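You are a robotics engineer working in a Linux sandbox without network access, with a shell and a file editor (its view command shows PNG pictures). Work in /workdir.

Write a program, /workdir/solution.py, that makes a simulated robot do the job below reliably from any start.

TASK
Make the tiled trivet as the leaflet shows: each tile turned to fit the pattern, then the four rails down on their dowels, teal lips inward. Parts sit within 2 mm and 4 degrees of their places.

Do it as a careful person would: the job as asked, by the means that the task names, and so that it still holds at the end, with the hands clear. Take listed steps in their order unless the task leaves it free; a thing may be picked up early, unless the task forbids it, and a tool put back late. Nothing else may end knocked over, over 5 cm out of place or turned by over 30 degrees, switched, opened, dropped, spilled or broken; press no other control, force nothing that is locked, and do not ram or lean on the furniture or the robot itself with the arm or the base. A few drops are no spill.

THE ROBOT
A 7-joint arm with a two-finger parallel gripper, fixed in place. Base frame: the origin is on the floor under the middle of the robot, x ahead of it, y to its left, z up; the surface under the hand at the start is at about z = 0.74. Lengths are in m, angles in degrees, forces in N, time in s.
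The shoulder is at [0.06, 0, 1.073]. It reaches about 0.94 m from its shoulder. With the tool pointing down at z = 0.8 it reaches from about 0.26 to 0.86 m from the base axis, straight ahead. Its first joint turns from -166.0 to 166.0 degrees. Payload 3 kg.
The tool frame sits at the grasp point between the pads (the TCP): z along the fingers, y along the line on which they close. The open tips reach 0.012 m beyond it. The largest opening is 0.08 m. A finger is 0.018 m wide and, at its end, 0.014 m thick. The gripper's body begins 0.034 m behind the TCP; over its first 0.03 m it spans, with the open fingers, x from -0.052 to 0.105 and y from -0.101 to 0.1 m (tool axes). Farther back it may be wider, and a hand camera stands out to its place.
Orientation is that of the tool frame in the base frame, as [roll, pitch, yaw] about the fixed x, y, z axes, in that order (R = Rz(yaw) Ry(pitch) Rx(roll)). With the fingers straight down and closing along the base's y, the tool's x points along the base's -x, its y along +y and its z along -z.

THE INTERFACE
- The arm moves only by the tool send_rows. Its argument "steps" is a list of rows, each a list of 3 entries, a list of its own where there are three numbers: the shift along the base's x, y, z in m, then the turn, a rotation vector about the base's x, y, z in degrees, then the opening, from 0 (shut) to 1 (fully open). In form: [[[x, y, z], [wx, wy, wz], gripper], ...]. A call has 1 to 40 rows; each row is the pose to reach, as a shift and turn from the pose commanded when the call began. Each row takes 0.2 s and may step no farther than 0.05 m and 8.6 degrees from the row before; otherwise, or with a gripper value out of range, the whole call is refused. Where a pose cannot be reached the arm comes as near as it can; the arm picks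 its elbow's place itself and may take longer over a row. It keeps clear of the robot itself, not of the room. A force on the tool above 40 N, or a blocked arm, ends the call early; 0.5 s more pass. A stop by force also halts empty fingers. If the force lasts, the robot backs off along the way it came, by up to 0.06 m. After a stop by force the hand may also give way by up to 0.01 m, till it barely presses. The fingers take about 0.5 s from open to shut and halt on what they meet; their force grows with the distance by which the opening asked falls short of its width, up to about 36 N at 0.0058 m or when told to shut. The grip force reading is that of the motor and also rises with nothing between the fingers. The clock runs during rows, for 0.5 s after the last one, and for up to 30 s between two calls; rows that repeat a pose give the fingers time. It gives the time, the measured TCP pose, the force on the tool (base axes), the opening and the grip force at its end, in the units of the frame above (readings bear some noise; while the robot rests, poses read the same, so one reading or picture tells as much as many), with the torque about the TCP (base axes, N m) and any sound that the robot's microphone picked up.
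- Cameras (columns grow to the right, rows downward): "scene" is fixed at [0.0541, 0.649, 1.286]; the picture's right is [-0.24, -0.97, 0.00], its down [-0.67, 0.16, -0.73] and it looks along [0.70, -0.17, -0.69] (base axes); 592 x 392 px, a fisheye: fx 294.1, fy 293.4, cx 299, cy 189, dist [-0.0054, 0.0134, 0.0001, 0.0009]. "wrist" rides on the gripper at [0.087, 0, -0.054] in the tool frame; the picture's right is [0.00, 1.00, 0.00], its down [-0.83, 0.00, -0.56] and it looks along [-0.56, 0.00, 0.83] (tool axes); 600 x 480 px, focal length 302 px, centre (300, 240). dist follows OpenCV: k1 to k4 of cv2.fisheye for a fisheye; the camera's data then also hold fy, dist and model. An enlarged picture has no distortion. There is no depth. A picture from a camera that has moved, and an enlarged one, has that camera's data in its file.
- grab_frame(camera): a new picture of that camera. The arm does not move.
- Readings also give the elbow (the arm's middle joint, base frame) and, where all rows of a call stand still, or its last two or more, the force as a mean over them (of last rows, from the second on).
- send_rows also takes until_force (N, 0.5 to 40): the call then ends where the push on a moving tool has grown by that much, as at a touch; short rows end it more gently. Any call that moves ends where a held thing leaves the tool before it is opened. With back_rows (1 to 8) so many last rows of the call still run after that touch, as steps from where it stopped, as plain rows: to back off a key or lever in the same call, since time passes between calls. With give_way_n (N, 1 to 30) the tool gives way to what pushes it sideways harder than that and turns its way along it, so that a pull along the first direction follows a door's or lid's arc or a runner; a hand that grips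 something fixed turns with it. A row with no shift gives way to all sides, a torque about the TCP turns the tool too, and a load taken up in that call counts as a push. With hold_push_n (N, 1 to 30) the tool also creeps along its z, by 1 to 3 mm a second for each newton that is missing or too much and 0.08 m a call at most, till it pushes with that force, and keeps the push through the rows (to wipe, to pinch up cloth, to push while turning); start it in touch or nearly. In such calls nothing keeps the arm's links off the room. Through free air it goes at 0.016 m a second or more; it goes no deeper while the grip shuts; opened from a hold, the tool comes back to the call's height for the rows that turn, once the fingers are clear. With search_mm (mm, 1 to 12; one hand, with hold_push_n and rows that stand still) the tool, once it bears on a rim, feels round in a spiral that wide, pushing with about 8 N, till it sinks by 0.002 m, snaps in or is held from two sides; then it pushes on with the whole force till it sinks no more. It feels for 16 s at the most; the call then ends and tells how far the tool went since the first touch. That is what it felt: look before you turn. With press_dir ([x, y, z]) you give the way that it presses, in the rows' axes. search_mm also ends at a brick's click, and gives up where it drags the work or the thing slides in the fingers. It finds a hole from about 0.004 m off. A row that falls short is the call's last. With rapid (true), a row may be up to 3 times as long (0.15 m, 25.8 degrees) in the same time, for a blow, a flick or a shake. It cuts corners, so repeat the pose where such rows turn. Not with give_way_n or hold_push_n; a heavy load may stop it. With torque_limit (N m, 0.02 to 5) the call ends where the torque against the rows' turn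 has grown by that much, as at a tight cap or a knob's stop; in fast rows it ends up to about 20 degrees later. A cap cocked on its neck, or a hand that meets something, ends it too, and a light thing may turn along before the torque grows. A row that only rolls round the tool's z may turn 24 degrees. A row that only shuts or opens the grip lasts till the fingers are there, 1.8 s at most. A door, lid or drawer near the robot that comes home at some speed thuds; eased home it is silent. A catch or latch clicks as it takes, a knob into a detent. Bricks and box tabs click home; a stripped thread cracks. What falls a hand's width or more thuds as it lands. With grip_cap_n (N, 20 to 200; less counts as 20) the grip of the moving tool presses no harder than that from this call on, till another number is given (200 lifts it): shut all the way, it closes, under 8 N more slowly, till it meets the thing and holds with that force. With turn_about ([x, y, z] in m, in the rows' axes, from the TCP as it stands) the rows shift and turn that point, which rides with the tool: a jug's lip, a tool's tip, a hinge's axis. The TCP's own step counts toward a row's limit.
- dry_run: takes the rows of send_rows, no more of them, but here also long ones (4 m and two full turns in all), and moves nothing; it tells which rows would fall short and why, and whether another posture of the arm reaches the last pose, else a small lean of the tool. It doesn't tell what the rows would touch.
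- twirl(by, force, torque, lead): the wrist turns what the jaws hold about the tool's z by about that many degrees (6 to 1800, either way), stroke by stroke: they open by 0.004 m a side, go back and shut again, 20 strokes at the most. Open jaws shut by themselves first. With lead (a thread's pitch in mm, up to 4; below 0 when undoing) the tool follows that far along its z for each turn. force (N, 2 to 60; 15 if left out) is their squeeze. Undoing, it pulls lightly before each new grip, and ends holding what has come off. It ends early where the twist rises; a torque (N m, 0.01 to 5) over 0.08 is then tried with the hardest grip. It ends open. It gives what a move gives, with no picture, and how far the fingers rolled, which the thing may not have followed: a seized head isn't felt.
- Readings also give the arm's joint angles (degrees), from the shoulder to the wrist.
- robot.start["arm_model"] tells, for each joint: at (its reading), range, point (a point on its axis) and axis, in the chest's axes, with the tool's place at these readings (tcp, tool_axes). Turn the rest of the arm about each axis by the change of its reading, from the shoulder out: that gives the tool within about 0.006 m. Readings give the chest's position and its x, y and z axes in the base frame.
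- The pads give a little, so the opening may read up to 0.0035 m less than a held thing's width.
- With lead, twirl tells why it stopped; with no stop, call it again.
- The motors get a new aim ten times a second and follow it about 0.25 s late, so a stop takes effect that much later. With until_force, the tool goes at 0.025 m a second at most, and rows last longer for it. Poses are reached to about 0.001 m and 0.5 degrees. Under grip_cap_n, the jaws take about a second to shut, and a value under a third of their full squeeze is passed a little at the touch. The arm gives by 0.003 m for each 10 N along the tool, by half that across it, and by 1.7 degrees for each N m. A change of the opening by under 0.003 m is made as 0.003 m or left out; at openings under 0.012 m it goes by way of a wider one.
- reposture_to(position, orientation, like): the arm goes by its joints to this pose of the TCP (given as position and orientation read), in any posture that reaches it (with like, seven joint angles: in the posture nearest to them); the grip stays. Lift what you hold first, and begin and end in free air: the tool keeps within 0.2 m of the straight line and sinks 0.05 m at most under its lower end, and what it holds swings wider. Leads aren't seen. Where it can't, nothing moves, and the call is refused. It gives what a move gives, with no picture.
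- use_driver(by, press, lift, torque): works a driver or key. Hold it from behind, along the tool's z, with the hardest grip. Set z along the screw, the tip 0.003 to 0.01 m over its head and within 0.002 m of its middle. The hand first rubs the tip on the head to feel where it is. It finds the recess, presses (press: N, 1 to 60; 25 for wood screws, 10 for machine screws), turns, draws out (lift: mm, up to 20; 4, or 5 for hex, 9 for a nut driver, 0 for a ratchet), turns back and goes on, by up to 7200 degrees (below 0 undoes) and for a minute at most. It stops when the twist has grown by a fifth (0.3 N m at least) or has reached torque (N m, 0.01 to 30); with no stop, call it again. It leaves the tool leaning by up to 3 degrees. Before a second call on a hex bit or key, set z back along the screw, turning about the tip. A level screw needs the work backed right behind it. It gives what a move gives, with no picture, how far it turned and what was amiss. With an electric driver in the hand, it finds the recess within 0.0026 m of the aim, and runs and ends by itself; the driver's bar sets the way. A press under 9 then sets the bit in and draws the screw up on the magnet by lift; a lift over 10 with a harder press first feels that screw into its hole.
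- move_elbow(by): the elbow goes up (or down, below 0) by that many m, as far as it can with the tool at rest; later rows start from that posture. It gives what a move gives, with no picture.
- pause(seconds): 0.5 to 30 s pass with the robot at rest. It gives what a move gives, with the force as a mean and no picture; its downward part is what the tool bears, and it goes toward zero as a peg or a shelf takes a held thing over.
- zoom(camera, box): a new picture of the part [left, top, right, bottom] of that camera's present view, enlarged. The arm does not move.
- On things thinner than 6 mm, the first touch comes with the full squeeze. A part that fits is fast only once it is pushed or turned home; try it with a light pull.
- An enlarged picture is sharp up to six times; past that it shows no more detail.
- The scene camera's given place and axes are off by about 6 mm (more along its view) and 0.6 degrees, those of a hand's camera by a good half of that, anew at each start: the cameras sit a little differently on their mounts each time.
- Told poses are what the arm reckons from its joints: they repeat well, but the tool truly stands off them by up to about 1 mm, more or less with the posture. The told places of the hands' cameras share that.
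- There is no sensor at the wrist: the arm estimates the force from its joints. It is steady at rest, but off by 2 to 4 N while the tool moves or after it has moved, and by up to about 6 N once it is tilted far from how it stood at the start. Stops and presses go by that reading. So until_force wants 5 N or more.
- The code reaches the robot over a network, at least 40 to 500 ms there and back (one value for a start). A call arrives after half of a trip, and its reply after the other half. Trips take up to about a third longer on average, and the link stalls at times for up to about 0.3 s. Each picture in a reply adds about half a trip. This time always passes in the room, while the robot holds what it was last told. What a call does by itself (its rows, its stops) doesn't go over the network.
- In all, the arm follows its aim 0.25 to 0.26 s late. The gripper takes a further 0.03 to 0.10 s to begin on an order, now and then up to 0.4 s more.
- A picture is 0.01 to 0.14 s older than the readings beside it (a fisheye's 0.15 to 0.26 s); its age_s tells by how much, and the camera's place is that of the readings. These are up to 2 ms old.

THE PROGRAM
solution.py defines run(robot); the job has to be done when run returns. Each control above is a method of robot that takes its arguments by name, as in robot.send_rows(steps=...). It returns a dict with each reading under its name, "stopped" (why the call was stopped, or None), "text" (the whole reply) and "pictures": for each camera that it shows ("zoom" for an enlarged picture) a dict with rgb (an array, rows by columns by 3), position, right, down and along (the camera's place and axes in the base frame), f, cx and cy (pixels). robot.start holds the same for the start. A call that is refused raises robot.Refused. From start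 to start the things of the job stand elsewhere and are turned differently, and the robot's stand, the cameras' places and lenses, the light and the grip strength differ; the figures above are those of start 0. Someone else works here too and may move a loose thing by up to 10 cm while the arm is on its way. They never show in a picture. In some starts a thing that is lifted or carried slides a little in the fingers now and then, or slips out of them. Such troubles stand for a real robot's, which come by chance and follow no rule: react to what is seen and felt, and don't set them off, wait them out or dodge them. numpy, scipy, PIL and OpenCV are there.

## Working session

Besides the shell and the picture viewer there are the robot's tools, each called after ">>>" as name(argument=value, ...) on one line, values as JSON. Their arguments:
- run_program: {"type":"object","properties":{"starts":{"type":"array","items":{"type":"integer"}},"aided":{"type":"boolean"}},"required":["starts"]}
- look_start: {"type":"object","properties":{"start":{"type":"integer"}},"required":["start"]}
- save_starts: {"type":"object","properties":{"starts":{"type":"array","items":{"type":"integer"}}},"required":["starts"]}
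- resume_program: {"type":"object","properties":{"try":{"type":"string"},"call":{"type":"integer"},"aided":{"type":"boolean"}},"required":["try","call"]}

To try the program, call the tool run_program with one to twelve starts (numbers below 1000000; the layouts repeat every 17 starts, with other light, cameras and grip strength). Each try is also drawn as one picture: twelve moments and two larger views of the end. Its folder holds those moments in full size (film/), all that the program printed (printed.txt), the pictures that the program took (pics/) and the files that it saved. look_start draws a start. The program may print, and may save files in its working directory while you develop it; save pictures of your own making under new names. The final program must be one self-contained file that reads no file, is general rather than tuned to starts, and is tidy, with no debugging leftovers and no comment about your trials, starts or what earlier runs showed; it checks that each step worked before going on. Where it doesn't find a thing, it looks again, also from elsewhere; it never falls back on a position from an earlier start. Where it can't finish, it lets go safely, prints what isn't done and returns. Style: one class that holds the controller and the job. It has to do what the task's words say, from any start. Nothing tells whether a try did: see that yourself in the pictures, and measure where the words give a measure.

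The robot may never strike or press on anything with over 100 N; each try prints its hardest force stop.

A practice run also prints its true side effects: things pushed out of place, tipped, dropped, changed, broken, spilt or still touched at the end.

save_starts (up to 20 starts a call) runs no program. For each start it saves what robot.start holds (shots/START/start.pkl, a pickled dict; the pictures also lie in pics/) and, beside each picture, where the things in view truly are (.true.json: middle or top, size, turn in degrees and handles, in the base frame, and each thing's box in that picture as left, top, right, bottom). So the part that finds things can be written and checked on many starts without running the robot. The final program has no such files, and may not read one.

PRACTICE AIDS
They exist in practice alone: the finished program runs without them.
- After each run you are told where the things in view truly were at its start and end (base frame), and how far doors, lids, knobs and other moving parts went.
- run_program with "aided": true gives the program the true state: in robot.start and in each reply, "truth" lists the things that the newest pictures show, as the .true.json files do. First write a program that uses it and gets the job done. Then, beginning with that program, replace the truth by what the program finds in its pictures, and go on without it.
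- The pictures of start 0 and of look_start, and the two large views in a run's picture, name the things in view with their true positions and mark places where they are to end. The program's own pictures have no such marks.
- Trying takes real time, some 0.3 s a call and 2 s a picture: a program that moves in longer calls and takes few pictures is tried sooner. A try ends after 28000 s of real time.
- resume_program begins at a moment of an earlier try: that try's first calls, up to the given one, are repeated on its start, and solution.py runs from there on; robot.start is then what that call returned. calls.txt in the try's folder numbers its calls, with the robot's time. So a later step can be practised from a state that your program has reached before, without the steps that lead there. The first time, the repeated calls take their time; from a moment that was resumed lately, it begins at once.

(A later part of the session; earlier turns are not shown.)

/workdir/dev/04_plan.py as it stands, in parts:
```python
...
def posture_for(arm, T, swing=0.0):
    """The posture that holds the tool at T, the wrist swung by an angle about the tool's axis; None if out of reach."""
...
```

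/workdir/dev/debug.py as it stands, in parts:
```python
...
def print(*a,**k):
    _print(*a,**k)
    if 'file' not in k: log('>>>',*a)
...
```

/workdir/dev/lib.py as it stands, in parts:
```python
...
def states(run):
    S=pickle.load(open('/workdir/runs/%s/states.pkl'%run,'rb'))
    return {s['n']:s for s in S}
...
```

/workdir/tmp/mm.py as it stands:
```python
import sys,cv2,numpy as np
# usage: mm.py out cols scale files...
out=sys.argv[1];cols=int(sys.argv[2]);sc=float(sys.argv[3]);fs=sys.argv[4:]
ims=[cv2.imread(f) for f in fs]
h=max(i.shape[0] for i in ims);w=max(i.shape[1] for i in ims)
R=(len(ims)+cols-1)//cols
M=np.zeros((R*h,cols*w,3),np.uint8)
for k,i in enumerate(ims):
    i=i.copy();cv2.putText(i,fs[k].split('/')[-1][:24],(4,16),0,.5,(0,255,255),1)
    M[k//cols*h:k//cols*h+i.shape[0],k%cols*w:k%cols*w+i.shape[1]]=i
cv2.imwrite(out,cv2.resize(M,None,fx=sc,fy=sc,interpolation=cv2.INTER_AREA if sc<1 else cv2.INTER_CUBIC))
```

```bash
cd /workdir && cat dev/02_models.py dev/03_vision.py
```

```text
# ---------------------------------------------------------------- what the things look like

def disc(centre, radius):
    count = max(12, int(2 * np.pi * radius / 0.5))
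    return np.asarray(centre, float) + np.array([polar(radius, a) for a in np.arange(count) * 360.0 / count])


def oblong(x0, x1, y0, y1):
    return np.array([[x0, y0], [x1, y0], [x1, y1], [x0, y1]], float)


@lru_cache(None)
def drawing(kind):
    """The top face as (outline in mm, colour) pairs, back to front. A tile's motif lies at +x."""
    if kind == "yellow tile":
        hub = np.array([24.0, 0.0])
        rays = [(hub + np.array([polar(17.8, a - half), polar(length, a), polar(17.8, a + half)]), ORANGE)
                for a, half, length in ((108, 14.0, 23.8), (144, 14.5, 32.2), (180, 14.8, 43.2),
                                        (216, 14.5, 32.2), (252, 14.0, 23.8))]
        rings = [(disc(hub, r), colour) for r, colour in ((17.8, BLUE), (14.9, WHITE), (8.64, ORANGE))]
        return [(oblong(-30, 30, -30, 30), YELLOW)] + rays + rings
    if kind == "green tile":
        hub = np.array([24.0, 0.0])
        return ([(oblong(-30, 30, -30, 30), GREEN), (disc(hub, 23.04), WHITE), (disc(hub, 7.68), ORANGE)]
                + [(disc(hub + polar(14.4, a), 5.04), BLUE) for a in (112.5, 157.5, 202.5, 247.5)]
                + [(disc(at, 3.0), WHITE) for at in ((-9.6, 0), (-12.5, 15.36), (-12.5, -15.36))])
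    if kind == "blue tile":
        hub = np.array([24.0, 24.0])
        rings = [(disc(hub, r), colour) for r, colour in ((38.4, WHITE), (24.0, BLUE), (14.4, YELLOW))]
        return ([(oblong(-30, 30, -30, 30), BLUE), (disc((-15.36, -15.36), 3.84), WHITE)] + rings
                + [(disc(hub + polar(31.7, a), 4.32), ORANGE) for a in (194.0, 214.7, 235.3, 256.0)])
    if kind == "board":
        x, y = BOARD_HALF / MM
        return ([(oblong(-200, 200, -200, 200), OAK), (oblong(-x, x, -y, y), WALNUT)]
                + [(oblong(52 * i - 1.5, 52 * i + 1.5, -78, 78), WHITE) for i in range(-2, 3)]
                + [(oblong(-104, 104, 52 * j - 79.5, 52 * j - 76.5), WHITE) for j in range(4)])
    return [(oblong(-200, 200, -12, 12), WALNUT)] + [(disc((x * RAILS[kind].hole / MM, 0), 4.3), BLACK) for x in (-1, 1)]


def round_mask(half):
    return (np.hypot(*np.mgrid[-half:half + 1, -half:half + 1]) <= half + 0.3).astype(np.float32)


@lru_cache(None)
def template(kind, half, step, yaw):
    """A round patch of the drawing, turned by yaw, with no mean and unit norm; columns run along x, rows along y."""
    fine, size = 5, 2 * half + 1
    picture = np.zeros((size * fine, size * fine, 3), np.uint8)
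    turn = pose(yaw=yaw)[:2, :2]
    for outline, colour in drawing(kind):
        pixels = outline @ turn.T * (MM / step * fine) + (size * fine - 1) / 2
        cv2.fillPoly(picture, [np.round(pixels * 16).astype(np.int32)], colour, shift=4)
    patch = cv2.resize(picture, (size, size), interpolation=cv2.INTER_AREA).astype(np.float32)
    patch, mask = cv2.GaussianBlur(patch, (0, 0), 0.8), round_mask(half)
    patch = (patch - patch[mask > 0].mean(0)) * mask[..., None]
    return cv2.split(patch / np.linalg.norm(patch))


def along_outline(outline, spacing):
    """Evenly spread points of a closed outline that runs anticlockwise, with their outward normals."""
    sides = np.roll(outline, -1, axis=0) - outline
    lengths = np.linalg.norm(sides, axis=1)
    ends = np.cumsum(lengths)
    marks = np.arange(spacing / 2, ends[-1], spacing)
    side = np.searchsorted(ends, marks)
    heading = sides[side] / lengths[side, None]
    points = outline[side] + heading * (marks - ends[side] + lengths[side])[:, None]
    return points, heading[:, ::-1] * [1, -1]


def edge_set(points, normals, step, faces=None, height=0.0):
    """Edge samples from mm. The colour changes by step along the normal; a zero step stands for any change.

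    A sample counts only for a camera on the side that its face points to.
    """
    count = len(points)
    return np.hstack([points * MM, np.full((count, 1), height), normals, np.zeros((count, 1)),
                      np.broadcast_to(step, (count, 3)),
                      np.broadcast_to(UP if faces is None else faces, (count, 3))])


def colour_at(kind, points):
    colours = np.zeros((len(points), 3))
    for outline, colour in drawing(kind):
        contour = outline.astype(np.float32)
        colours[[cv2.pointPolygonTest(contour, (float(x), float(y)), False) > 0 for x, y in points]] = colour
    return colours


def printed_edges(kind, shapes, spacing):
    """The edges between flat colours on a part's top face."""
    sets = []
    for outline, _ in shapes:
        points, normals = along_outline(outline, spacing)
        step = colour_at(kind, points + 0.3 * normals) - colour_at(kind, points - 0.3 * normals)
        keep = np.linalg.norm(step, axis=1) > 1
        if kind in TILES:
            keep &= np.abs(points).max(axis=1) < 22
        sets.append(edge_set(points[keep], normals[keep], step[keep]))
    return np.vstack(sets)


def rim_edges(outline, spacing, step, height=0.0):
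    """The top edges of a block, where they stand out against what lies behind."""
    points, normals = along_outline(outline, spacing)
    return edge_set(points, normals, step, np.hstack([-normals, np.zeros((len(points), 1))]), height)


@lru_cache(None)
def edges(kind):
    if kind in TILES:
        return printed_edges(kind, drawing(kind)[1:], 1.2)
    if kind in RAILS:
        half, lip = RAILS[kind].half / MM, RAILS[kind].lip / MM
        points, normals = along_outline(oblong(-lip, lip, 12.9, 18.3), 0.5)
        keep = np.where(np.abs(normals[:, 0]) > 0.5, np.abs(points[:, 1] - 15.6) < 1.9,
                        (np.arange(len(points)) % 8 == 0) & (np.abs(points[:, 0]) < lip - 2))
        body = rim_edges(oblong(-half, half, -12, 12), 3.0, 0.0)
        return np.vstack([edge_set(points[keep], normals[keep], np.subtract(WALNUT, TEAL), height=0.35 * MM),
                          printed_edges(kind, drawing(kind)[-2:], 0.8), body[body[:, 4] < 0.5]])
    if kind == "grid":  # from afar a rib is a thin line, and both its sides count
        return np.vstack([edge_set(*along_outline(rib, 6.0), np.subtract(WALNUT, WHITE), height=RIB_HEIGHT * 0.7)
                          for rib, _ in drawing("board")[2:]])
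    x, y = BOARD_HALF / MM + 0.15  # rounded edges show a little under the faces that they bound
    sets = [rim_edges(oblong(-x, x, -y, y), 6.0, np.subtract(OAK, WALNUT), -1.2 * MM)]
    for i in np.arange(-2.5, 3):
        for j in np.arange(-2, 3):
            cell = rim_edges(oblong(-25.4, 25.4, -25.4, 25.4) + [52 * i, 52 * j], 6.35,
                             np.subtract(WHITE, WALNUT), RIB_HEIGHT - 0.6 * MM)
            cell[:, 9:12] *= -1
            on_rib = (np.abs(cell[:, :2]) < [2 * PITCH + MM, 1.5 * PITCH + MM]).all(axis=1)
            clear = np.abs(np.abs(cell[:, :2] - [PITCH * i, PITCH * j]).min(axis=1)) < 20 * MM
            sets.append(cell[on_rib & clear])
    return np.vstack(sets)


def moved_edges(model, T):
    turn = T[:3, :3].T
    return np.hstack([carry(T, model[:, 0:3]), model[:, 3:6] @ turn, model[:, 6:9], model[:, 9:12] @ turn])


# ---------------------------------------------------------------- seeing

def told_camera(picture):
    T = pose(picture["position"])
    T[:3, :3] = Rotation.from_matrix(np.column_stack([picture[k] for k in ("right", "down", "along")])).as_matrix()
    return T


def make_view(picture, mount_error):
    rgb = cv2.GaussianBlur(picture["rgb"].astype(np.float32), (0, 0), 0.7)
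    told = told_camera(picture)
    return SimpleNamespace(rgb=rgb, told=told, camera=told @ twist(mount_error), f=picture["f"],
                           centre=np.array([picture["cx"], picture["cy"]]) - 0.5,
                           hidden=np.zeros(rgb.shape[:2], np.uint8))


def project(view, points):
    local = (np.asarray(points) - view.camera[:3, 3]) @ view.camera[:3, :3]
    return local[..., :2] / np.maximum(local[..., 2:], 1e-3) * view.f + view.centre


def onto_level(view, pixels, height):
    """Where the lines of sight through these pixels meet a level plane."""
    pixels = np.atleast_2d(pixels)
    rays = np.column_stack([(pixels - view.centre) / view.f, np.ones(len(pixels))]) @ view.camera[:3, :3].T
    eye = view.camera[:3, 3]
    return eye + rays * ((height - eye[2]) / np.minimum(rays[:, 2:], -1e-3))


def hide(view, points):
    """Marks the part of the picture that a convex body covers."""
    ahead = points[(points - view.camera[:3, 3]) @ view.camera[:3, 2] > 0.01]
    if len(ahead) > 2:
        cv2.fillConvexPoly(view.hidden, cv2.convexHull(project(view, ahead).astype(np.int32)), 1)


def behind(view, bodies):
    """A copy of the view in which these bodies are hidden too."""
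    view = SimpleNamespace(**{**vars(view), "hidden": view.hidden.copy()})
    for points in bodies:
        hide(view, points)
    return view


def in_sight(view, points, border=3):
    pixels = project(view, points)
    rows, columns = view.hidden.shape
    inside = (pixels >= border).all(-1) & (pixels[..., 0] < columns - border) & (pixels[..., 1] < rows - border)
    index = np.where(inside[..., None], pixels, 0).astype(int)
    return inside & (view.hidden[index[..., 1], index[..., 0]] == 0)


def from_above(view, height, step, around=None, reach=0.6):
    """The picture laid out on a level plane; columns run along x and rows along y."""
    middle = onto_level(view, np.array(view.hidden.shape[::-1]) / 2, height)[0] if around is None else around
    marks = np.arange(-reach, reach, step)
    x, y = np.meshgrid(middle[0] + marks, middle[1] + marks)
    points = np.dstack([x, y, np.full_like(x, height)])
    seen = in_sight(view, points)
    if not seen.any():
        return None
    rows, columns = np.flatnonzero(seen.any(1)), np.flatnonzero(seen.any(0))
    part = np.s_[rows[0]:rows[-1] + 1, columns[0]:columns[-1] + 1]
    pixels = project(view, points[part]).astype(np.float32)
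    spread = 0.4 * view.f * step / max(view.camera[2, 3] - height, 0.05)
    rgb = cv2.GaussianBlur(view.rgb, (0, 0), spread) if spread > 0.6 else view.rgb
    rgb = cv2.remap(rgb, pixels[..., 0], pixels[..., 1], cv2.INTER_LINEAR, borderMode=cv2.BORDER_REPLICATE)
    return SimpleNamespace(rgb=rgb, seen=seen[part], points=points[part], step=step)


def best_matches(plan, kinds, radius, yaws, least):
    """The places where one of the drawings correlates with the plan, best first, as lists of (kind, pose)."""
    half = int(radius / plan.step)
    mask = round_mask(half)

    def spread(picture, kernel):
        return cv2.filter2D(picture, -1, kernel, borderType=cv2.BORDER_REPLICATE)

    rgb = plan.rgb - 128
    power = (spread(rgb * rgb, mask) - spread(rgb, mask) ** 2 / mask.sum()).sum(2)
    norm = np.sqrt(np.maximum(power, 0) + 30 * mask.sum())
    channels = cv2.split(rgb)
    scores = np.array([[sum(map(spread, channels, template(kind, half, plan.step, yaw))) / norm for yaw in yaws]
                       for kind in kinds])
    best = scores.max((0, 1)) * plan.seen
    peaks = np.argwhere((best > least) & (best >= cv2.dilate(best, mask.astype(np.uint8))))
    return [[(kinds[k], pose(plan.points[row, column], yaws[scores[k, :, row, column].argmax()]))
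             for k in np.argsort(-scores[:, :, row, column].max(1))]
            for row, column in sorted(peaks, key=lambda peak: -best[tuple(peak)])]


def find_edges(view, model, T, window):
    """Looks for each edge sample within window (m) of where the pose puts it."""
    points = carry(T, model[:, 0:3])
    eye = view.camera[:3, 3] - points
    usable = in_sight(view, points) & ((model[:, 9:12] @ T[:3, :3].T * eye).sum(1) > 0)
    model, points, eye = model[usable], points[usable], eye[usable]
    normals = model[:, 3:6] @ T[:3, :3].T
    pixels = project(view, points)
    heading = project(view, points + np.cross(T[:3, 2], normals) * 1e-4) - pixels
    across = heading[:, ::-1] * [1, -1] / np.maximum(np.linalg.norm(heading, axis=1, keepdims=True), 1e-12)
    across *= np.sign(((project(view, points + normals * 1e-4) - pixels) * across).sum(1))[:, None]
    found = SimpleNamespace(model=model, across=across, pixels=pixels, good=np.zeros(len(model), bool),
                            scale=np.linalg.norm(eye, axis=1) / view.f)
    if not len(model):
        return found
    width = max(window / np.median(found.scale), 1.5)
    offsets = np.arange(-np.ceil(width) - 1, np.ceil(width) + 1.25, 0.5)
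    spots = pixels[:, None] + across[:, None] * offsets[:, None]
    profile = np.dstack([map_coordinates(view.rgb[..., c], [spots[..., 1], spots[..., 0]], order=1, mode="nearest")
                         for c in range(3)])
    change = profile[:, 2:] - profile[:, :-2]
    step = model[:, None, 6:9] / np.maximum(np.linalg.norm(model[:, None, 6:9], axis=2, keepdims=True), 1)
    size = np.linalg.norm(change, axis=2)
    strength = np.where(step.any(2), (change * step).sum(2), size)
    left, mid, right = strength[:, :-2], strength[:, 1:-1], strength[:, 2:]
    peak = (mid >= left) & (mid > right) & (mid > 2.5) & (mid > 0.6 * size[:, 1:-1])
    best = (peak * mid * np.exp(-(offsets[2:-2] / width) ** 2)).argmax(1)
    pick = np.arange(len(model)), best
    fine = 0.25 * (right[pick] - left[pick]) / np.maximum(2 * mid[pick] - left[pick] - right[pick], 1e-6)
    found.good, found.strength = peak[pick], mid[pick]
    found.pixels = pixels + across * np.where(found.good, offsets[2:-2][best] + fine, 0)[:, None]
    return found


def misses(view, found, T, bloom):
    """How many pixels the found edges lie off the model, where bright areas spill over by BLOOM + bloom."""
    off = ((project(view, carry(T, found.model[:, :3])) - found.pixels) * found.across).sum(1)
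    return off - (BLOOM + bloom) * found.model[:, 6:9].sum(1) / 420


def fit(view, model, start, shift=(0.02, 0.02, 0.02), turn=(20, 20, 20), windows=(4, 2.5, 1.5, 1, 0.7)):
    """Fits an edge model to a picture; shift and turn tell how far it may be off along its own axes.

    Of the model's edges, share is in sight; of those, score was found in place, and support with good contrast.
    The place is uncertain by doubt.
    """
    leeway = np.concatenate([shift, np.radians(turn), [0.3]])
    x = np.zeros(7)
    for window in windows:
        found = find_edges(view, model, start @ twist(x), window * MM)
        if found.good.sum() < 15:
            return SimpleNamespace(T=start, score=0.0, support=0.0, share=0.0, doubt=np.inf)
        tolerance = max(0.3 * window * MM / np.median(found.scale), 0.5)
        for _ in range(3):
            off = misses(view, found, start @ twist(x), x[6])
            slopes = np.column_stack([(misses(view, found, start @ twist(x + d), x[6] + d[6]) - off) / 1e-6
                                      for d in np.eye(7) * 1e-6])
            weight = found.good / (1 + (off / tolerance) ** 2) ** 2 / (2 * tolerance) ** 2
            stiffness = slopes.T @ (slopes * weight[:, None]) + np.diag(leeway ** -2)
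            x = x - np.linalg.solve(stiffness, slopes.T @ (weight * off) + x / leeway ** 2)
    T = start @ twist(x)
    close = found.good & (np.abs(misses(view, found, T, x[6])) < np.maximum(0.7, 0.3 * MM / found.scale))
    return SimpleNamespace(T=T, score=float(close.mean()), share=len(close) / len(model),
                           samples=found.model[:, :2], close=close,
                           support=float((close * np.minimum(found.strength / 15, 1)).mean()),
                           doubt=float(np.sqrt(np.diag(np.linalg.inv(stiffness))[:3].max())))


def fit_part(view, kind, start, holes=1):
    """The tile or rail that lies about at start, or None. A rail has to show so many of its holes."""
    turn = (4, 4, 20) if kind in TILES else (1, 1, 10)
    seen = fit(view, edges(kind), start, (0.02, 0.02, 0.003), turn, (5, 3.5, 2.5))
    seen = fit(view, edges(kind), seen.T, turn=(20, 20, 20) if kind in TILES else (4, 10, 10),
               windows=(3, 2, 1.5, 1, 0.7))
    if seen.score < (0.8 if kind in TILES else 0.6) or seen.share < 0.4 or not near(start, seen.T, 0.03, 35):
        return None
    if kind in RAILS:
        rims = [seen.close[np.linalg.norm(seen.samples - (side * RAILS[kind].hole, 0), axis=1) < 6 * MM]
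                for side in (-1, 1)]
        rates = [rim.mean() for rim in rims if len(rim) > 20]
        if len(rates) < holes or max(rates) < 0.6 or min(rates) < (0.5 if holes == 2 else 0.3):
            return None
    return SimpleNamespace(kind=kind, T=seen.T, score=seen.score, doubt=seen.doubt, missed=0)


def find_tiles(view, height, around, reach):
    plan = from_above(view, height, 2.5 * MM, around, reach)
    tiles = []
    for guesses in best_matches(plan, TILES, 22 * MM, range(0, 360, 10), 0.5)[:20] if plan else []:
        tiles.append(next(filter(None, (fit_part(view, *guess) for guess in guesses[:2])), None))
    return list(filter(None, tiles))


def find_rails(view, height, around, reach):
    plan = from_above(view, height, MM, around, reach)
    if plan is None:
        return []
    red, green, blue = cv2.split(plan.rgb)
    teal = ((np.minimum(green, blue) - red) > 0.2 * green + 4) & plan.seen
    count, labels, stats, _ = cv2.connectedComponentsWithStats(teal.astype(np.uint8))
    rails = []
    for label in np.flatnonzero(stats[1:count, cv2.CC_STAT_AREA] > 200) + 1:
        strip = plan.points[labels == label]
        middle = strip.mean(0)
        axes = np.linalg.svd(strip - middle, full_matrices=False)[2]
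        length, width = (strip - middle) @ axes[0], (strip - middle) @ axes[1]
        if np.ptp(length) < 0.1 or width.std() > 4 * MM:
            continue
        fits = []
        for kind, rail in RAILS.items():
            spare = rail.lip - np.ptp(length) / 2
            for slide in () if abs(spare) > 0.03 else (0.0,) if abs(spare) < 0.003 else (0.0, -spare, spare):
                centre = middle + axes[0] * ((length.max() + length.min()) / 2 + slide)
                for flip in (0, 180):
                    start = pose(centre, bearing(axes[0]) + flip) @ pose((0, -15.5 * MM, 0))
                    fits.append(fit_part(view, kind, start, holes=2))
        rails += sorted(filter(None, fits), key=lambda seen: -seen.score)[:1]
    return rails


def same_part(one, other):
    """Whether two sightings lie too close together to be of two parts."""
    doubt = max(one.doubt, other.doubt)
    if one.kind == other.kind and near(one.T, other.T, 3 * MM + 3 * doubt, 6):
        return True
    low, high = part_box(other.kind)
    core = part_points(one.kind) * [0.6, 0.6, 0] + part_box(one.kind)[0][2] / 2 * UP
    return clearance(carry(one.T, core), [block(other.T, low - doubt * UP, high + doubt * UP)]) < 0


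def find_bare_board(view, height):
    """The best fit of the board's ribs anywhere in the view, or None."""
    def best(starts, windows):
        fits = [fit(view, edges("grid"), start, (0.02, 0.02, 0.005), (0.01, 0.01, 10), windows) for start in starts]
        return max(fits, key=lambda seen: seen.support * seen.share ** 0.3)

    plan = from_above(view, height, 5 * MM)
    jogs = [pose(shift) for shift in lattice((-0.012, -0.012, 0), (0.012, 0.012, 0), 0.013)]
    pockets = [pose((i * PITCH, j * PITCH, 0)) for i in (-1, 0, 1) for j in (-1, 0, 1)]
    pockets += [pose((i * PITCH, j * PITCH, 0), 90) for i in (-0.5, 0.5) for j in (-0.5, 0.5)]
    for (_, start), in best_matches(plan, ["board"], 0.14, range(0, 180, 3), 0.3)[:3] if plan else []:
        grid = best([start @ jog for jog in jogs], (8, 5, 3))
        seen = best([grid.T @ pocket for pocket in pockets], (4, 3, 2, 1.5))
        if seen.support > 0.65 and seen.share > 0.6:
            return seen
    return None


def stand_faces():
    half = SHEET_WIDTH / 2
    return [carry(sheet_of(np.eye(4)), lattice((0, -half, 0), (0, half, SHEET_LENGTH), 0.05)),
            lattice((-STAND_DEPTH, -half, 0), (0, half, 0), 0.05)]


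def find_stand(views, table):
    """The pose of the leaflet's stand whose outline covers the most paper in the views, or None."""
    faces, papers, seeds = stand_faces(), [], []
    for view in views:
        brightness = np.maximum(view.rgb.max(2), 1)
        paper = np.where(brightness > 70, np.clip((view.rgb.min(2) / brightness - 0.78) / 0.08, -1, 1), -1)
        paper = cv2.morphologyEx(paper, cv2.MORPH_OPEN, np.ones((3, 3)))
        paper = cv2.morphologyEx(paper, cv2.MORPH_CLOSE, np.ones((15, 15))) * (view.hidden == 0)
        papers.append(paper)
        lump = cv2.blur(paper, (81, 81))
        if lump.max() > 0.3:
            seeds.append(onto_level(view, np.unravel_index(lump.argmax(), lump.shape)[::-1], table + 0.1)[0])

    def stand_at(x):
        return pose((x[0], x[1], table), 200 * x[2])

    def misfit(x):
        return -sum(paper[behind(view, [carry(stand_at(x), face) for face in faces]).hidden > 0].sum()
                    for view, paper in zip(views, papers))

    def improve(x, size):
        simplex = x + size * np.vstack([np.zeros(3), np.eye(3)])
        return minimize(misfit, x, method="Nelder-Mead", options=dict(initial_simplex=simplex, xatol=MM, fatol=20))

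    if not seeds:
        return None
    starts = sorted((np.array([*(seed[:2] + polar(0.08, yaw)), yaw / 200])
                     for seed in seeds for yaw in range(0, 360, 20)), key=misfit)
    best = improve(min((improve(x, 0.04) for x in starts[:8]), key=lambda result: result.fun).x, 0.015)
    return stand_at(best.x) if best.fun < -15000 else None


def calibrate(views, board):
    """The camera's error on its mount, the board's pose and the misfit in pixels, from several views of the board.

    The views can't tell a higher camera from a higher board, so the board's height is taken as it is given.
    """
    def board_at(x):
        return pose(board[:3, 3] + (x[6], x[7], 0), yaw_of(board) + np.degrees(x[8]))

    def residuals(x):
        for view in views:
            view.camera = view.told @ twist(x[:6])
        return np.concatenate([misses(view, found, board_at(x), x[9])[found.good]
                               for view, found in zip(views, sightings)])

    sightings = []
    for view in views:
        own = fit(view, edges("grid"), board, (0.02, 0.02, 0.005), (1, 1, 5), (10, 6, 4, 2))
        own = fit(view, edges("board"), own.T, (0.02, 0.02, 0.01), (1, 1, 5), (3, 2, 1.2, 0.8))
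        sightings.append(find_edges(view, edges("board"), own.T, 0.8 * MM))
    x = least_squares(residuals, np.zeros(10), x_scale=[1e-3] * 9 + [1], loss="soft_l1", f_scale=0.5).x
    return x[:6], board_at(x), float(np.percentile(np.abs(residuals(x)), 70))
```

```bash
cd /workdir && ls runs | tail -8; ls runs/016_1 2>/dev/null; grep -n "choose" runs/016_1/log.txt | cut -c1-200; grep -n -A32 "choose.*860" runs/016_1/log.txt | cut -c1-260 | head -70
```

```text
012_start13
013_start13
014_start13
015_start13
015_start2
016_start0
016_start1
016_start2grep: runs/016_1/log.txt: No such file or directory
grep: runs/016_1/log.txt: No such file or directory
```

```bash
cd /workdir && cat tmp/reach.py; python - <<'E'
import pickle
s=pickle.load(open('shots/0/start.pkl','rb'))
print(s.keys()); print(s['arm_model'])
E
```

```text
exec(open('/workdir/dev/lib.py').read())
S=np.array([.06,0,1.073])
def lay(s):
    f=glob.glob(f'shots/{s}/**/*wrist.true.json',recursive=True)+glob.glob(f'shots/{s}/**/*scene.true.json',recursive=True)
    d={}
    for x in f:
        for t in json.load(open(x))['things']: d[tuple(t['centre'])]=t
    return list(d.values())
def frame(th):
    P=np.array([t['centre'][:2] for t in th if 'tile' in t['name']]);R=np.array([t['centre'][:2] for t in th if 'rail' in t['name']])
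    yaw=45 if P[:,1].mean()>0 else 0
    Q=P@pose(yaw=yaw)[:2,:2]
    G=np.array([[i*.078,-j*.078] for i in range(4) for j in range(3)])
    best=max(((np.sum(np.linalg.norm((Q-o)[:,None]-G,axis=2).min(1)<.012),tuple(o)) for q in Q for o in q-G))
    o=np.array(best[1]);D=(Q-o)[:,None]-G;n=np.linalg.norm(D,axis=2);m=n.min(1)<.012
    o=o+D[np.arange(len(Q)),n.argmin(1)][m].mean(0)
    return yaw,o,best[0]
if __name__=='__main__':
  for s in [*range(15),16]:
    th=lay(s);yaw,o,n=frame(th);R=pose(yaw=yaw)[:2,:2]
    far=sorted([(round(float(np.linalg.norm(np.array(t['centre'][:2])-S[:2])),3),round(float(wrap(4*(t['yaw']-np.degrees(np.arctan2(t['centre'][1],t['centre'][0]-.06))))/4)),t['tilt'],t['centre'][2]) for t in th if 'tile' in t['name']])[::-1]
    print(s,len(th),yaw,(o-S[:2]@R).round(3),n,[f for f in far if f[0]>.785],'rails',[round(float(np.linalg.norm(np.array(t['centre'][:2])-S[:2])),3) for t in th if 'rail' in t['name']])
dict_keys(['stopped', 'text', 'time', 'position', 'orientation', 'ft_force', 'moment', 'grip_width', 'gripper_force', 'joint angles', 'elbow', 'chest position', 'chest axes', 'pictures', 'arm_model'])
{'at': [-5.21, -17.42, -3.69, 145.34, -1.4, 52.04, -7.88], 'range': [[-164.0, 164.0], [-99.0, 99.0], [-164.0, 164.0], [6.0, 174.0], [-164.0, 164.0], [-33.0, 179.0], [-209.0, 119.0]], 'point': [[0.06, 0.0, 0.0], [0.06, 0.0, 0.0], [-0.0342, 0.0086, 0.3015], [0.0436, -0.0038, 0.3262], [0.3935, -0.0542, 0.155], [0.3935, -0.0542, 0.155], [0.4807, -0.0663, 0.0481]], 'axis': [[0.0, 0.0, 1.0], [0.0909, 0.9959, 0.0], [-0.2981, 0.0272, 0.9542], [0.1518, 0.9882, 0.0192], [0.7811, -0.108, -0.615], [0.137, 0.9906, 0.0], [0.0002, 0.0, -1.0]], 'slides': [False, False, False, False, False, False, False], 'tcp': [0.4807, -0.0663, -0.0519], 'tool_axes': [[-1.0, -0.0001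, -0.0002], [-0.0001, 1.0, 0.0], [0.0002, 0.0, -1.0]]}
```

```bash
cd /workdir && grep -n "choose" runs/016_start1/log.txt | cut -c1-200; grep -A24 "choose.*860" runs/016_start1/log.txt | cut -c1-300 | head -50; python tmp/reach.py
```

```text
48:choose ('yellow tile', '(702.8 -415.5 761.5 | 0.0 0.0 114.12)', 'grip', '(0.0 0.0 7.3 | y180 s0)', 'cost 0.4 swing 0') cpu 0.1
65:choose ('yellow tile', '(573.8 -386.8 761.7 | 0.0 0.0 88.04)', 'grip', '(0.0 0.0 7.3 | y180 s0)', 'cost 0.4 swing 0') cpu 0.1
96:choose ('yellow tile', '(702.7 -168.5 763.9 | -3.5 -26.5 97.45)', 'grip', '(0.0 0.0 7.3 | y180 s0)', 'cost 0.4 swing 0') cpu 0.0
127:choose ('green tile', '(651.6 -231.8 760.4 | 0.0 0.0 87.22)', 'grip', '(0.0 0.0 7.3 | y-0 s0)', 'cost 0.4 swing 0') cpu 0.1
158:choose ('green tile', '(651.9 -310.6 760.1 | 0.6 -3.1 -89.86)', 'grip', '(0.0 0.0 7.3 | y180 s0)', 'cost 0.4 swing 0') cpu 0.1
190:choose ('green tile', '(729.6 -311.2 760.4 | 0.0 0.0 -92.36)', 'grip', '(0.0 0.0 7.3 | y180 s0)', 'cost 0.4 swing 0') cpu 0.1
219:choose ('green tile', '(730.1 -233.1 760.0 | 0.0 0.0 92.66)', 'grip', '(0.0 0.0 7.3 | y-90 s0)', 'cost 2.3 swing 0') cpu 1.2
247:choose ('green tile', '(496.9 -233.8 760.2 | 0.0 0.0 -1.71)', 'grip', '(7.0 0.0 7.7 | y-0 s10)', 'cost 2.7 swing 0') cpu 0.3
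278:choose ('green tile', '(859.7 -364.3 749.6 | 0.0 0.0 -6.64)', 'grip', '(-18.0 0.0 7.1 | y180 s45)', 'cost 25.1 swing 35') cpu 0.2
0 16 45 [ 0.5   -0.185] 5 [(0.827, 4, 14, 0.753), (0.812, 19, 0, 0.754)] rails [0.679, 0.789, 0.707, 0.769]
1 16 0 [ 0.436 -0.232] 10 [(0.879, 18, 0, 0.745)] rails [0.603, 0.635, 0.616, 0.658]
2 16 0 [ 0.433 -0.227] 7 [(0.808, 24, 12, 0.75)] rails [0.631, 0.656, 0.641, 0.676]
3 16 0 [ 0.433 -0.127] 9 [] rails [0.649, 0.712, 0.678, 0.748]
4 16 45 [ 0.501 -0.085] 8 [(0.865, -44, 0, 0.745)] rails [0.729, 0.796, 0.761, 0.834]
5 16 0 [ 0.437 -0.206] 10 [(0.846, -37, 0, 0.745)] rails [0.582, 0.664, 0.63, 0.7]
6 16 0 [ 0.433 -0.227] 8 [(0.793, 4, 0, 0.754)] rails [0.631, 0.651, 0.638, 0.669]
7 16 0 [ 0.433 -0.227] 8 [(0.824, -13, 16, 0.752)] rails [0.616, 0.651, 0.63, 0.675]
8 16 0 [ 0.433 -0.177] 7 [(0.81, 13, 0, 0.745)] rails [0.624, 0.697, 0.669, 0.796]
9 16 45 [ 0.501 -0.234] 8 [(0.874, -9, 10, 0.751), (0.798, 21, 0, 0.754)] rails [0.678, 0.712, 0.751, 0.735]
10 16 45 [ 0.502 -0.144] 10 [(0.819, -44, 11, 0.751)] rails [0.769, 0.759, 0.742, 0.779]
11 16 0 [ 0.433 -0.227] 7 [(0.823, -33, 11, 0.751)] rails [0.623, 0.657, 0.638, 0.655]
12 16 0 [ 0.433 -0.277] 10 [(0.844, 6, 9, 0.75)] rails [0.594, 0.646, 0.618, 0.657]
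13 16 0 [ 0.433 -0.128] 9 [] rails [0.651, 0.724, 0.686, 0.764]
14 16 45 [ 0.501 -0.234] 8 [(0.869, 25, 0, 0.754), (0.798, 21, 0, 0.754)] rails [0.655, 0.709, 0.679, 0.742]
16 16 45 [ 0.501 -0.134] 9 [(0.824, -20, 14, 0.753)] rails [0.689, 0.738, 0.711, 0.808]
```

```bash
cd /workdir && grep -n "choose\|>>>" runs/016_start2/log.txt | cut -c1-200; grep "^survey\|^find_parts" runs/016_start2/log.txt | cut -c1-1600; ls runs/016_start2 runs/016_start2/film
```

```text
37:choose ('yellow tile', '(683.4 -412.8 766.5 | 0.0 0.0 -132.56)', 'grip', '(0.0 0.0 7.3 | y180 s0)', 'cost 0.5 swing 0') cpu 0.9
71:>>> yellow tile: in place
72:choose ('yellow tile', '(571.7 -382.2 760.0 | 0.0 0.0 88.31)', 'grip', '(0.0 0.0 7.7 | y180 s10)', 'cost 2.7 swing 25') cpu 1.4
107:>>> yellow tile: in place
108:choose ('green tile', '(648.5 -225.7 760.9 | 0.0 0.0 87.13)', 'grip', '(0.0 0.0 7.3 | y-0 s0)', 'cost 0.4 swing 0') cpu 0.2
136:>>> green tile: in place
137:choose ('green tile', '(649.8 -303.3 760.2 | 0.3 -2.7 -89.69)', 'grip', '(0.0 0.0 7.3 | y180 s0)', 'cost 0.4 swing 0') cpu 0.1
165:>>> green tile: in place
166:choose ('green tile', '(727.3 -303.5 760.2 | 0.0 0.0 -92.18)', 'grip', '(0.0 0.0 7.3 | y180 s0)', 'cost 0.4 swing 0') cpu 0.1
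194:>>> green tile: in place
195:choose ('green tile', '(724.3 -210.2 760.0 | 0.0 0.0 97.18)', 'grip', '(0.0 0.0 7.3 | y-90 s0)', 'cost 2.3 swing 0') cpu 1.1
223:>>> green tile: in place
224:choose ('green tile', '(490.0 -183.2 760.2 | 9.1 10.6 131.75)', 'grip', '(0.0 0.0 7.7 | y90 s10)', 'cost 6.8 swing 40') cpu 2.4
225:>>> green tile: there is no free way to go
227:choose ('green tile', '(490.0 -183.2 760.2 | 9.1 10.6 131.75)', 'grip', '(0.0 0.0 7.7 | y90 s10)', 'cost 6.8 swing 40') cpu 2.3
228:>>> green tile: there is no free way to go
230:choose ('green tile', '(490.0 -183.2 760.2 | 9.1 10.6 131.75)', 'grip', '(0.0 0.0 7.7 | y90 s10)', 'cost 6.8 swing 40') cpu 2.4
231:>>> green tile: there is no free way to go
233:choose ('green tile', '(490.0 -183.2 760.2 | 9.1 10.6 131.75)', 'grip', '(0.0 0.0 7.7 | y90 s10)', 'cost 6.8 swing 40') cpu 2.5
234:>>> green tile: there is no free way to go
236:choose ('green tile', '(490.0 -183.2 760.2 | 9.1 10.6 131.75)', 'grip', '(0.0 0.0 7.7 | y90 s10)', 'cost 6.8 swing 40') cpu 2.2
237:>>> green tile: there is no free way to go
239:choose ('green tile', '(490.0 -183.2 760.2 | 9.1 10.6 131.75)', 'grip', '(0.0 0.0 7.7 | y90 s10)', 'cost 6.8 swing 40') cpu 2.3
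240:>>> green tile: there is no free way to go
242:choose ('green tile', '(490.0 -183.2 760.2 | 9.1 10.6 131.75)', 'grip', '(0.0 0.0 7.7 | y90 s10)', 'cost 6.8 swing 40') cpu 2.4
243:>>> green tile: there is no free way to go
245:choose ('green tile', '(490.0 -183.2 760.2 | 9.1 10.6 131.75)', 'grip', '(0.0 0.0 7.7 | y90 s10)', 'cost 6.8 swing 40') cpu 2.7
246:>>> green tile: there is no free way to go
248:choose ('green tile', '(490.0 -183.2 760.2 | 9.1 10.6 131.75)', 'grip', '(0.0 0.0 7.7 | y90 s10)', 'cost 6.8 swing 40') cpu 2.3
249:>>> green tile: there is no free way to go
251:choose ('green tile', '(490.0 -183.2 760.2 | 9.1 10.6 131.75)', 'grip', '(0.0 0.0 7.7 | y90 s10)', 'cost 6.8 swing 40') cpu 2.2
252:>>> green tile: there is no free way to go
254:>>> Stopped: a green tile could not be put in its place. Not in place: green tile, green tile, blue tile, blue tile, blue tile, blue tile, short rail, short rail, long rail, long rail
survey ('(701.3 -20.8 763.3 | 0.0 -0.0 90.22)', '(442.8 -377.2 740.0 | 0.0 0.0 0.34)') cpu 8.7
find_parts ('(230.3 -357.4 740.7 | 0.0 0.0 168.92)', 'sh(634.6 357.3 764.8 | 0.0 0.0 -170.28) d2.33 m0; lo(644.8 298.7 764.0 | 0.0 0.0 -170.32) d0.93 m0; lo(665.1 180.2 763.5 | 0.0 0.0 -170.21) d0.81 m0; gr(490.0 -183.2 760.2 | 9.1 10.6 131.75) d2.26 m0; sh(655.2 239.2 762.7 | 0.0 0.0 -170.27) d1.80 m0; bl(570.9 -225.7 759.7 | 0.0 0.0 -0.21) d2.92 m0; bl(493.7 -381.8 760.6 | 0.0 0.0 -177.54) d2.43 m0; bl(488.9 -264.8 759.2 | 0.0 0.0 -60.15) d2.36 m0; gr(782.0 -365.3 754.9 | -11.3 -0.8 -92.13) d4.33 m0; bl(571.2 -303.7 759.3 | 0.0 0.0 -86.97) d2.30 m0; gr(726.8 -303.2 760.3 | 0.0 0.0 -92.11) d3.62 m0; gr(724.3 -209.6 759.1 | 0.0 0.0 97.14) d6.21 m0; gr(648.5 -225.7 760.9 | 0.0 0.0 87.13) d3.31 m0; gr(648.8 -303.5 760.7 | 0.0 0.0 -89.61) d3.37 m0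; ye(571.3 -381.5 761.4 | 0.0 0.0 88.09) d4.04 m0; ye(683.4 -412.8 766.5 | 0.0 0.0 -132.56) d5.95 m0', [('(609.0 -300.3 740.7 | 0.0 0.0 5.41)', array([0.16002644, 0.11611818, 0.009     ])), ('(650.5 265.3 740.7 | 0.0 0.0 9.72)', array([0.14163578, 0.11731945, 0.009     ]))]) cpu 35.5
runs/016_start2:
calls.txt
film
film.png
log.txt
pics
printed.txt
solution.py
states.pkl

runs/016_start2/film:
00_0s.png
01_30s.png
02_41s.png
03_92s.png
04_104s.png
05_126s.png
06_142s.png
07_167s.png
08_188s.png
09_221s.png
10_249s.png
11_291s.png
```

View /workdir/runs/016_start2/film.png

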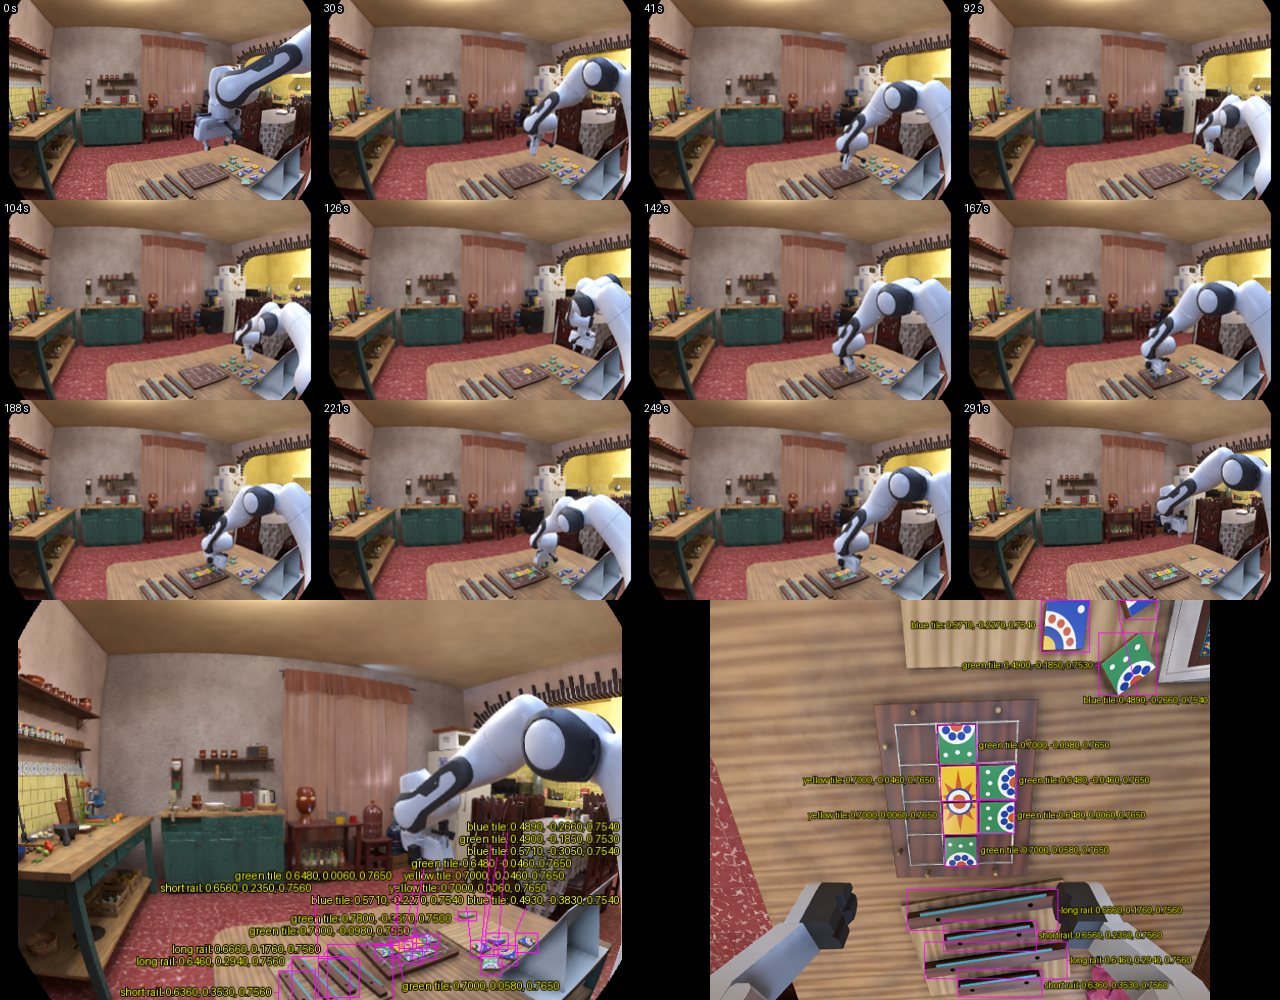

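```bash
cd /workdir && for r in 016_start0 016_start1 015_start13; do grep "^survey\|^find_parts" runs/$r/log.txt | cut -c1-100; done; grep -A24 "choose.*859" runs/016_start1/log.txt | cut -c1-300 | head -40
```

```text
survey ('(541.3 518.5 758.1 | 0.0 -0.0 134.94)', '(610.6 85.8 740.0 | 0.0 0.0 45.45)') cpu 9.8
find_parts ('(609.4 85.1 740.4 | 0.0 0.0 45.78)', 'gr(544.3 222.8 760.4 | 0.0 0.0 43.22) d2.38 m0; b
survey ('(700.8 -23.6 763.7 | -0.0 -0.0 89.32)', '(435.7 -376.2 740.0 | 0.0 0.0 -0.18)') cpu 9.1
find_parts ('(439.4 -376.0 740.4 | 0.0 0.0 -0.01)', 'sh(608.9 365.2 764.2 | 0.0 0.0 -172.10) d2.27 m
survey ('(701.2 80.8 760.4 | -0.0 0.0 90.23)', '(440.3 -276.0 740.0 | 0.0 0.0 0.30)') cpu 6.8
find_parts ('(441.3 -275.6 740.1 | 0.0 0.0 0.03)', 'bl(569.9 -94.1 757.5 | 0.0 0.0 165.18) d3.08 m0;
choose ('green tile', '(859.7 -364.3 749.6 | 0.0 0.0 -6.64)', 'grip', '(-18.0 0.0 7.1 | y180 s45)', 'cost 25.1 swing 35') cpu 0.2
   #149 t295 send_rows n24 d[ -42.1 -235.    78.9] w[ 12.7  -2.3 159.3] g0.70  -> [ 717.1 -281.7  897.7] q[ -40   42   21   86  -17   55 -174] F[0.4, 0.1, -0.8] w0.0548  
   #150 t297 send_rows n10 d[124.7 -80.7 -22.9] w[-10.4 -43.1  13.1] g0.70  -> [ 841.5 -362.7  873.9] q[ -48   66   32   70  -24    9 -196] F[-2.1, 1.0, 0.8] w0.0548  
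   #151 t306 reposture_to  -> [ 841.5 -362.8  874.1] q[-18  61  -8  66  62  18 113] F[0.7, 1.1, 0.9] w0.0548  
   #152 t307 send_rows n5 d[  0.3   0.6 -79.3] w[-0.  -0.1 -0.2] g0.70  -> [ 841.6 -362.6  794.5] q[-20  72  -5  57  63  15 110] F[0.4, 2.4, 1.7] w0.0548  
   #153 grab_frame
take_stock (9, []) cpu 0.9
   #154 t310 send_rows n3 d[ -0.5  -0.8 -25.6] w[-0.2 -3.4  0.1] g0.70  -> [ 841.4 -363.3  769.7] q[-23  76   2  53  68  12 100] F[0.1, 0.3, 1.5] w0.0548  
   #155 t312 send_rows n8 d[  0.6  -0.2 -12.3] w[ 0.   0.1 -0. ] g0.70 {'until_force': 7} -> [ 842.2 -363.2  756.9] q[-23  78   2  50  67  12 101] F[-0.9, 0.9, 1.2] w0.0548  
   #156 t314 send_rows n1 d[0. 0. 0.] w[0 0 0] g0.00  -> [ 842.1 -363.4  756.8] q[-23  78   2  50  67  12 101] F[-0.7, 0.8, 1.1] w0.0473  
take ('(860.2 -365.8 751.0 | 0.2 -3.2 -6.69)', 'grip', '(-17.9 0.3 6.9 | 179.9 -45.2 0.10)') cpu 1.4
free_spot (649.7 -329.1 766.3 | y-97 s45) cpu 0.2
   #157 t317 send_rows n31 d[-192.4   34.4   42.4] w[-2.4  2.6 90. ] g0.00  -> [ 787.  -337.   813.1] q[ 10  73 -54  74  88  46 119] F[-0.3, -0.8, 0.6] w0.0473  
>>> green tile: the arm didn't get through (it fell short)
   #158 t318 send_rows n2 d[0. 0. 0.] w[0. 0. 0.] g0.00  -> [ 787.1 -337.   812.5] q[ 10  73 -54  74  88  46 119] F[0.1, -0.7, 0.5] w0.0473  
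free_spot (732.6 -293.3 766.3 | y83 s45) cpu 1.3
   #159 t320 send_rows n27 d[-69.8  42.9  22. ] w[-37.5  10.7 156.4] g0.00  -> [ 787.1 -337.   812.5] q[ 10  73 -54  74  88  46 119] F[0.1, -0.7, 0.4] w0.0473  
>>> green tile: the arm didn't get through (it fell short)
   #160 t321 send_rows n2 d[0. 0. 0.] w[0. 0. 0.] g0.00  -> [ 787.  -337.   812.5] q[ 10  73 -54  74  88  46 119] F[0.1, -0.8, 0.4] w0.0473  
free_spot (732.6 -293.3 766.3 | y83 s45) cpu 1.2
   #161 t323 send_rows n27 d[-69.9  42.9  22.3] w[-37.5  10.7 156.4] g0.00  -> [ 787.1 -337.   812.5] q[ 10  73 -54  74  88  46 119] F[0.1, -0.8, 0.4] w0.0473  
>>> green tile: the arm didn't get through (it fell short)
   #162 t324 send_rows n2 d[0. 0. 0.] w[0. 0. 0.] g0.00  -> [ 787.1 -337.   812.5] q[ 10  73 -54  74  88  46 119] F[0.1, -0.8, 0.5] w0.0473  
free_spot (732.6 -293.3 766.3 | y83 s45) cpu 1.2
   #163 t327 send_rows n27 d[-69.9  42.9  22.3] w[-37.5  10.7 156.4] g0.00  -> [ 787.  -337.   812.5] q[ 10  73 -54  74  88  46 119] F[0.0, -0.8, 0.4] w0.0473  
```

```bash
cd /workdir && cat > tmp/b1.py <<'E'
exec(open('/workdir/dev/lib.py').read())
import re
for run in ('015_start13','016_start0','016_start1','016_start2'):
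    S=states(run);out=[]
    for n,s in S.items():
        st=pickle.loads(s['state']);r=s['reading'];p=posture_for(st['arm'],st['tool'])
        if p is None: out.append((n,None));continue
        d=np.array(r['joint angles'])-p.joints
        out.append((n,int(np.abs(d).max()),int(1e3*np.linalg.norm(p.elbow-r['elbow']))))
    print(run,out)
E
python tmp/b1.py
```

```text
015_start13 [(3, 213, 82), (5, 165, 31), (7, 172, 14), (9, 9, 18), (11, 9, 18), (13, 21, 41), (16, 7, 16), (18, 7, 19), (20, 9, 25), (25, 8, 15), (27, 3, 6), (29, 24, 70), (34, 38, 114), (36, 39, 112), (41, 36, 111), (45, 5, 13), (51, 32, 95), (53, 33, 94), (59, 31, 92), (63, 1, 4), (68, 0, 0), (70, 0, 0), (75, 0, 1), (77, 0, 1), (82, 0, 1), (84, 0, 1), (89, 0, 0), (91, 2, 6), (99, 10, 18), (101, 15, 41), (106, 18, 50), (108, 20, 55), (114, 20, 53), (116, 19, 43), (122, 18, 50), (124, 18, 50), (128, 17, 48), (130, 20, 58), (135, 17, 46), (137, 17, 46), (144, 16, 47), (146, 18, 32), (151, 17, 46), (154, 17, 46), (158, 17, 46), (160, 14, 31), (165, 14, 33), (171, 16, 36), (176, 17, 48), (178, 18, 52), (182, 19, 51), (184, 2, 5), (189, 20, 55), (191, 19, 52), (195, 19, 52), (200, 4, 9), (205, 18, 51), (207, 18, 48), (211, 18, 49), (215, 6, 14), (220, 8, 18), (222, 8, 18), (226, 8, 18), (228, 5, 6), (230, 6, 17), (235, 6, 17), (237, 5, 16), (246, 7, 20), (248, 4, 9), (254, 27, 78), (256, 26, 77), (265, 26, 78), (267, 28, 72), (273, 26, 69), (275, 25, 68), (284, 26, 64), (286, 5, 15), (291, 22, 55), (293, 22, 54), (302, 23, 56), (304, 58, 144), (306, 4, 6), (308, 45, 116), (312, 40, 65)]
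016_start0 [(3, 161, 40), (5, 177, 6), (7, 202, 50), (9, 24, 46), (11, 25, 57), (13, 39, 93), (15, 48, 101), (18, 8, 18), (20, 9, 23), (22, 24, 64), (27, 12, 24), (29, 15, 29), (31, 15, 44), (36, 19, 50), (38, 19, 49), (43, 18, 49), (45, 5, 10), (51, 46, 119), (53, 48, 123), (58, 47, 124), (62, 2, 6), (67, 15, 39), (69, 15, 40), (74, 14, 38), (76, 17, 37), (81, 15, 41), (83, 16, 42), (88, 16, 44), (90, 18, 51), (95, 2, 6), (97, 2, 7), (102, 1, 3), (104, 0, 0), (112, 28, 80), (114, 28, 80), (120, 26, 77), (122, 31, 46), (127, 30, 67), (129, 31, 67), (134, 29, 66), (137, 33, 65), (139, 0, 1), (141, 2, 5), (143, 1, 3), (146, 202, 3), (150, 0, 1), (153, 25, 41), (159, 20, 39), (161, 20, 40), (165, 20, 41), (167, 11, 32), (173, 42, 124), (175, 42, 125), (179, 41, 122), (183, 12, 34), (188, 2, 5), (190, 2, 6), (194, 0, 2), (199, 1, 5), (204, 25, 49), (206, 25, 50), (210, 25, 50), (214, 21, 49), (219, 26, 55), (221, 27, 54), (225, 26, 56), (227, 36, 49), (229, 41, 98), (233, 10, 27), (238, 10, 26), (240, 10, 26), (249, 9, 25), (251, 8, 17), (257, 43, 114), (259, 43, 115), (268, 42, 114), (272, 2, 6), (277, 15, 43), (279, 16, 44), (287, 16, 43), (289, 5, 11), (294, 19, 27), (296, 19, 24), (306, 5, 10), (308, 6, 12), (310, 36, 88), (314, 27, 49)]
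016_start1 [(3, 160, 42), (5, 181, 2), (7, 201, 47), (9, 25, 48), (11, 6, 10), (13, 6, 11), (15, 20, 45), (17, 19, 51), (19, 2, 7), (24, 6, 11), (26, 9, 18), (28, 12, 21), (30, 49, 79), (32, 18, 37), (40, 55, 101), (44, 15, 43), (49, 19, 54), (51, 19, 53), (56, 18, 52), (58, 0, 2), (64, 50, 156), (67, 51, 155), (72, 49, 158), (76, 2, 7), (81, 0, 1), (83, 0, 1), (88, 0, 1), (90, 1, 4), (95, 2, 7), (98, 2, 6), (105, 2, 6), (107, 2, 5), (112, 20, 55), (114, 20, 55), (119, 20, 53), (121, 20, 53), (126, 1, 4), (128, 1, 4), (132, 1, 3), (136, 5, 11), (141, 5, 13), (143, 5, 14), (148, 5, 13), (153, 324, 72)]
016_start2 [(3, 191, 23), (5, 188, 16), (7, 208, 66), (9, 34, 63), (11, 16, 30), (13, 2, 4), (15, 12, 26), (17, 11, 31), (19, 5, 14), (24, 2, 4), (26, 0, 1), (28, 9, 21), (30, 2, 5), (32, 10, 22), (37, 34, 100), (39, 34, 100), (44, 34, 102), (50, 52, 152), (56, 0, 1), (58, 0, 0), (65, 0, 2), (67, 10, 28), (72, 7, 22), (74, 7, 21), (79, 7, 19), (81, 8, 24), (86, 8, 22), (88, 8, 22), (93, 9, 24), (95, 10, 26), (100, 26, 74), (102, 28, 78), (107, 27, 74), (109, 25, 70), (115, 8, 22), (117, 7, 21), (121, 9, 22), (135, 22, 39)]
```

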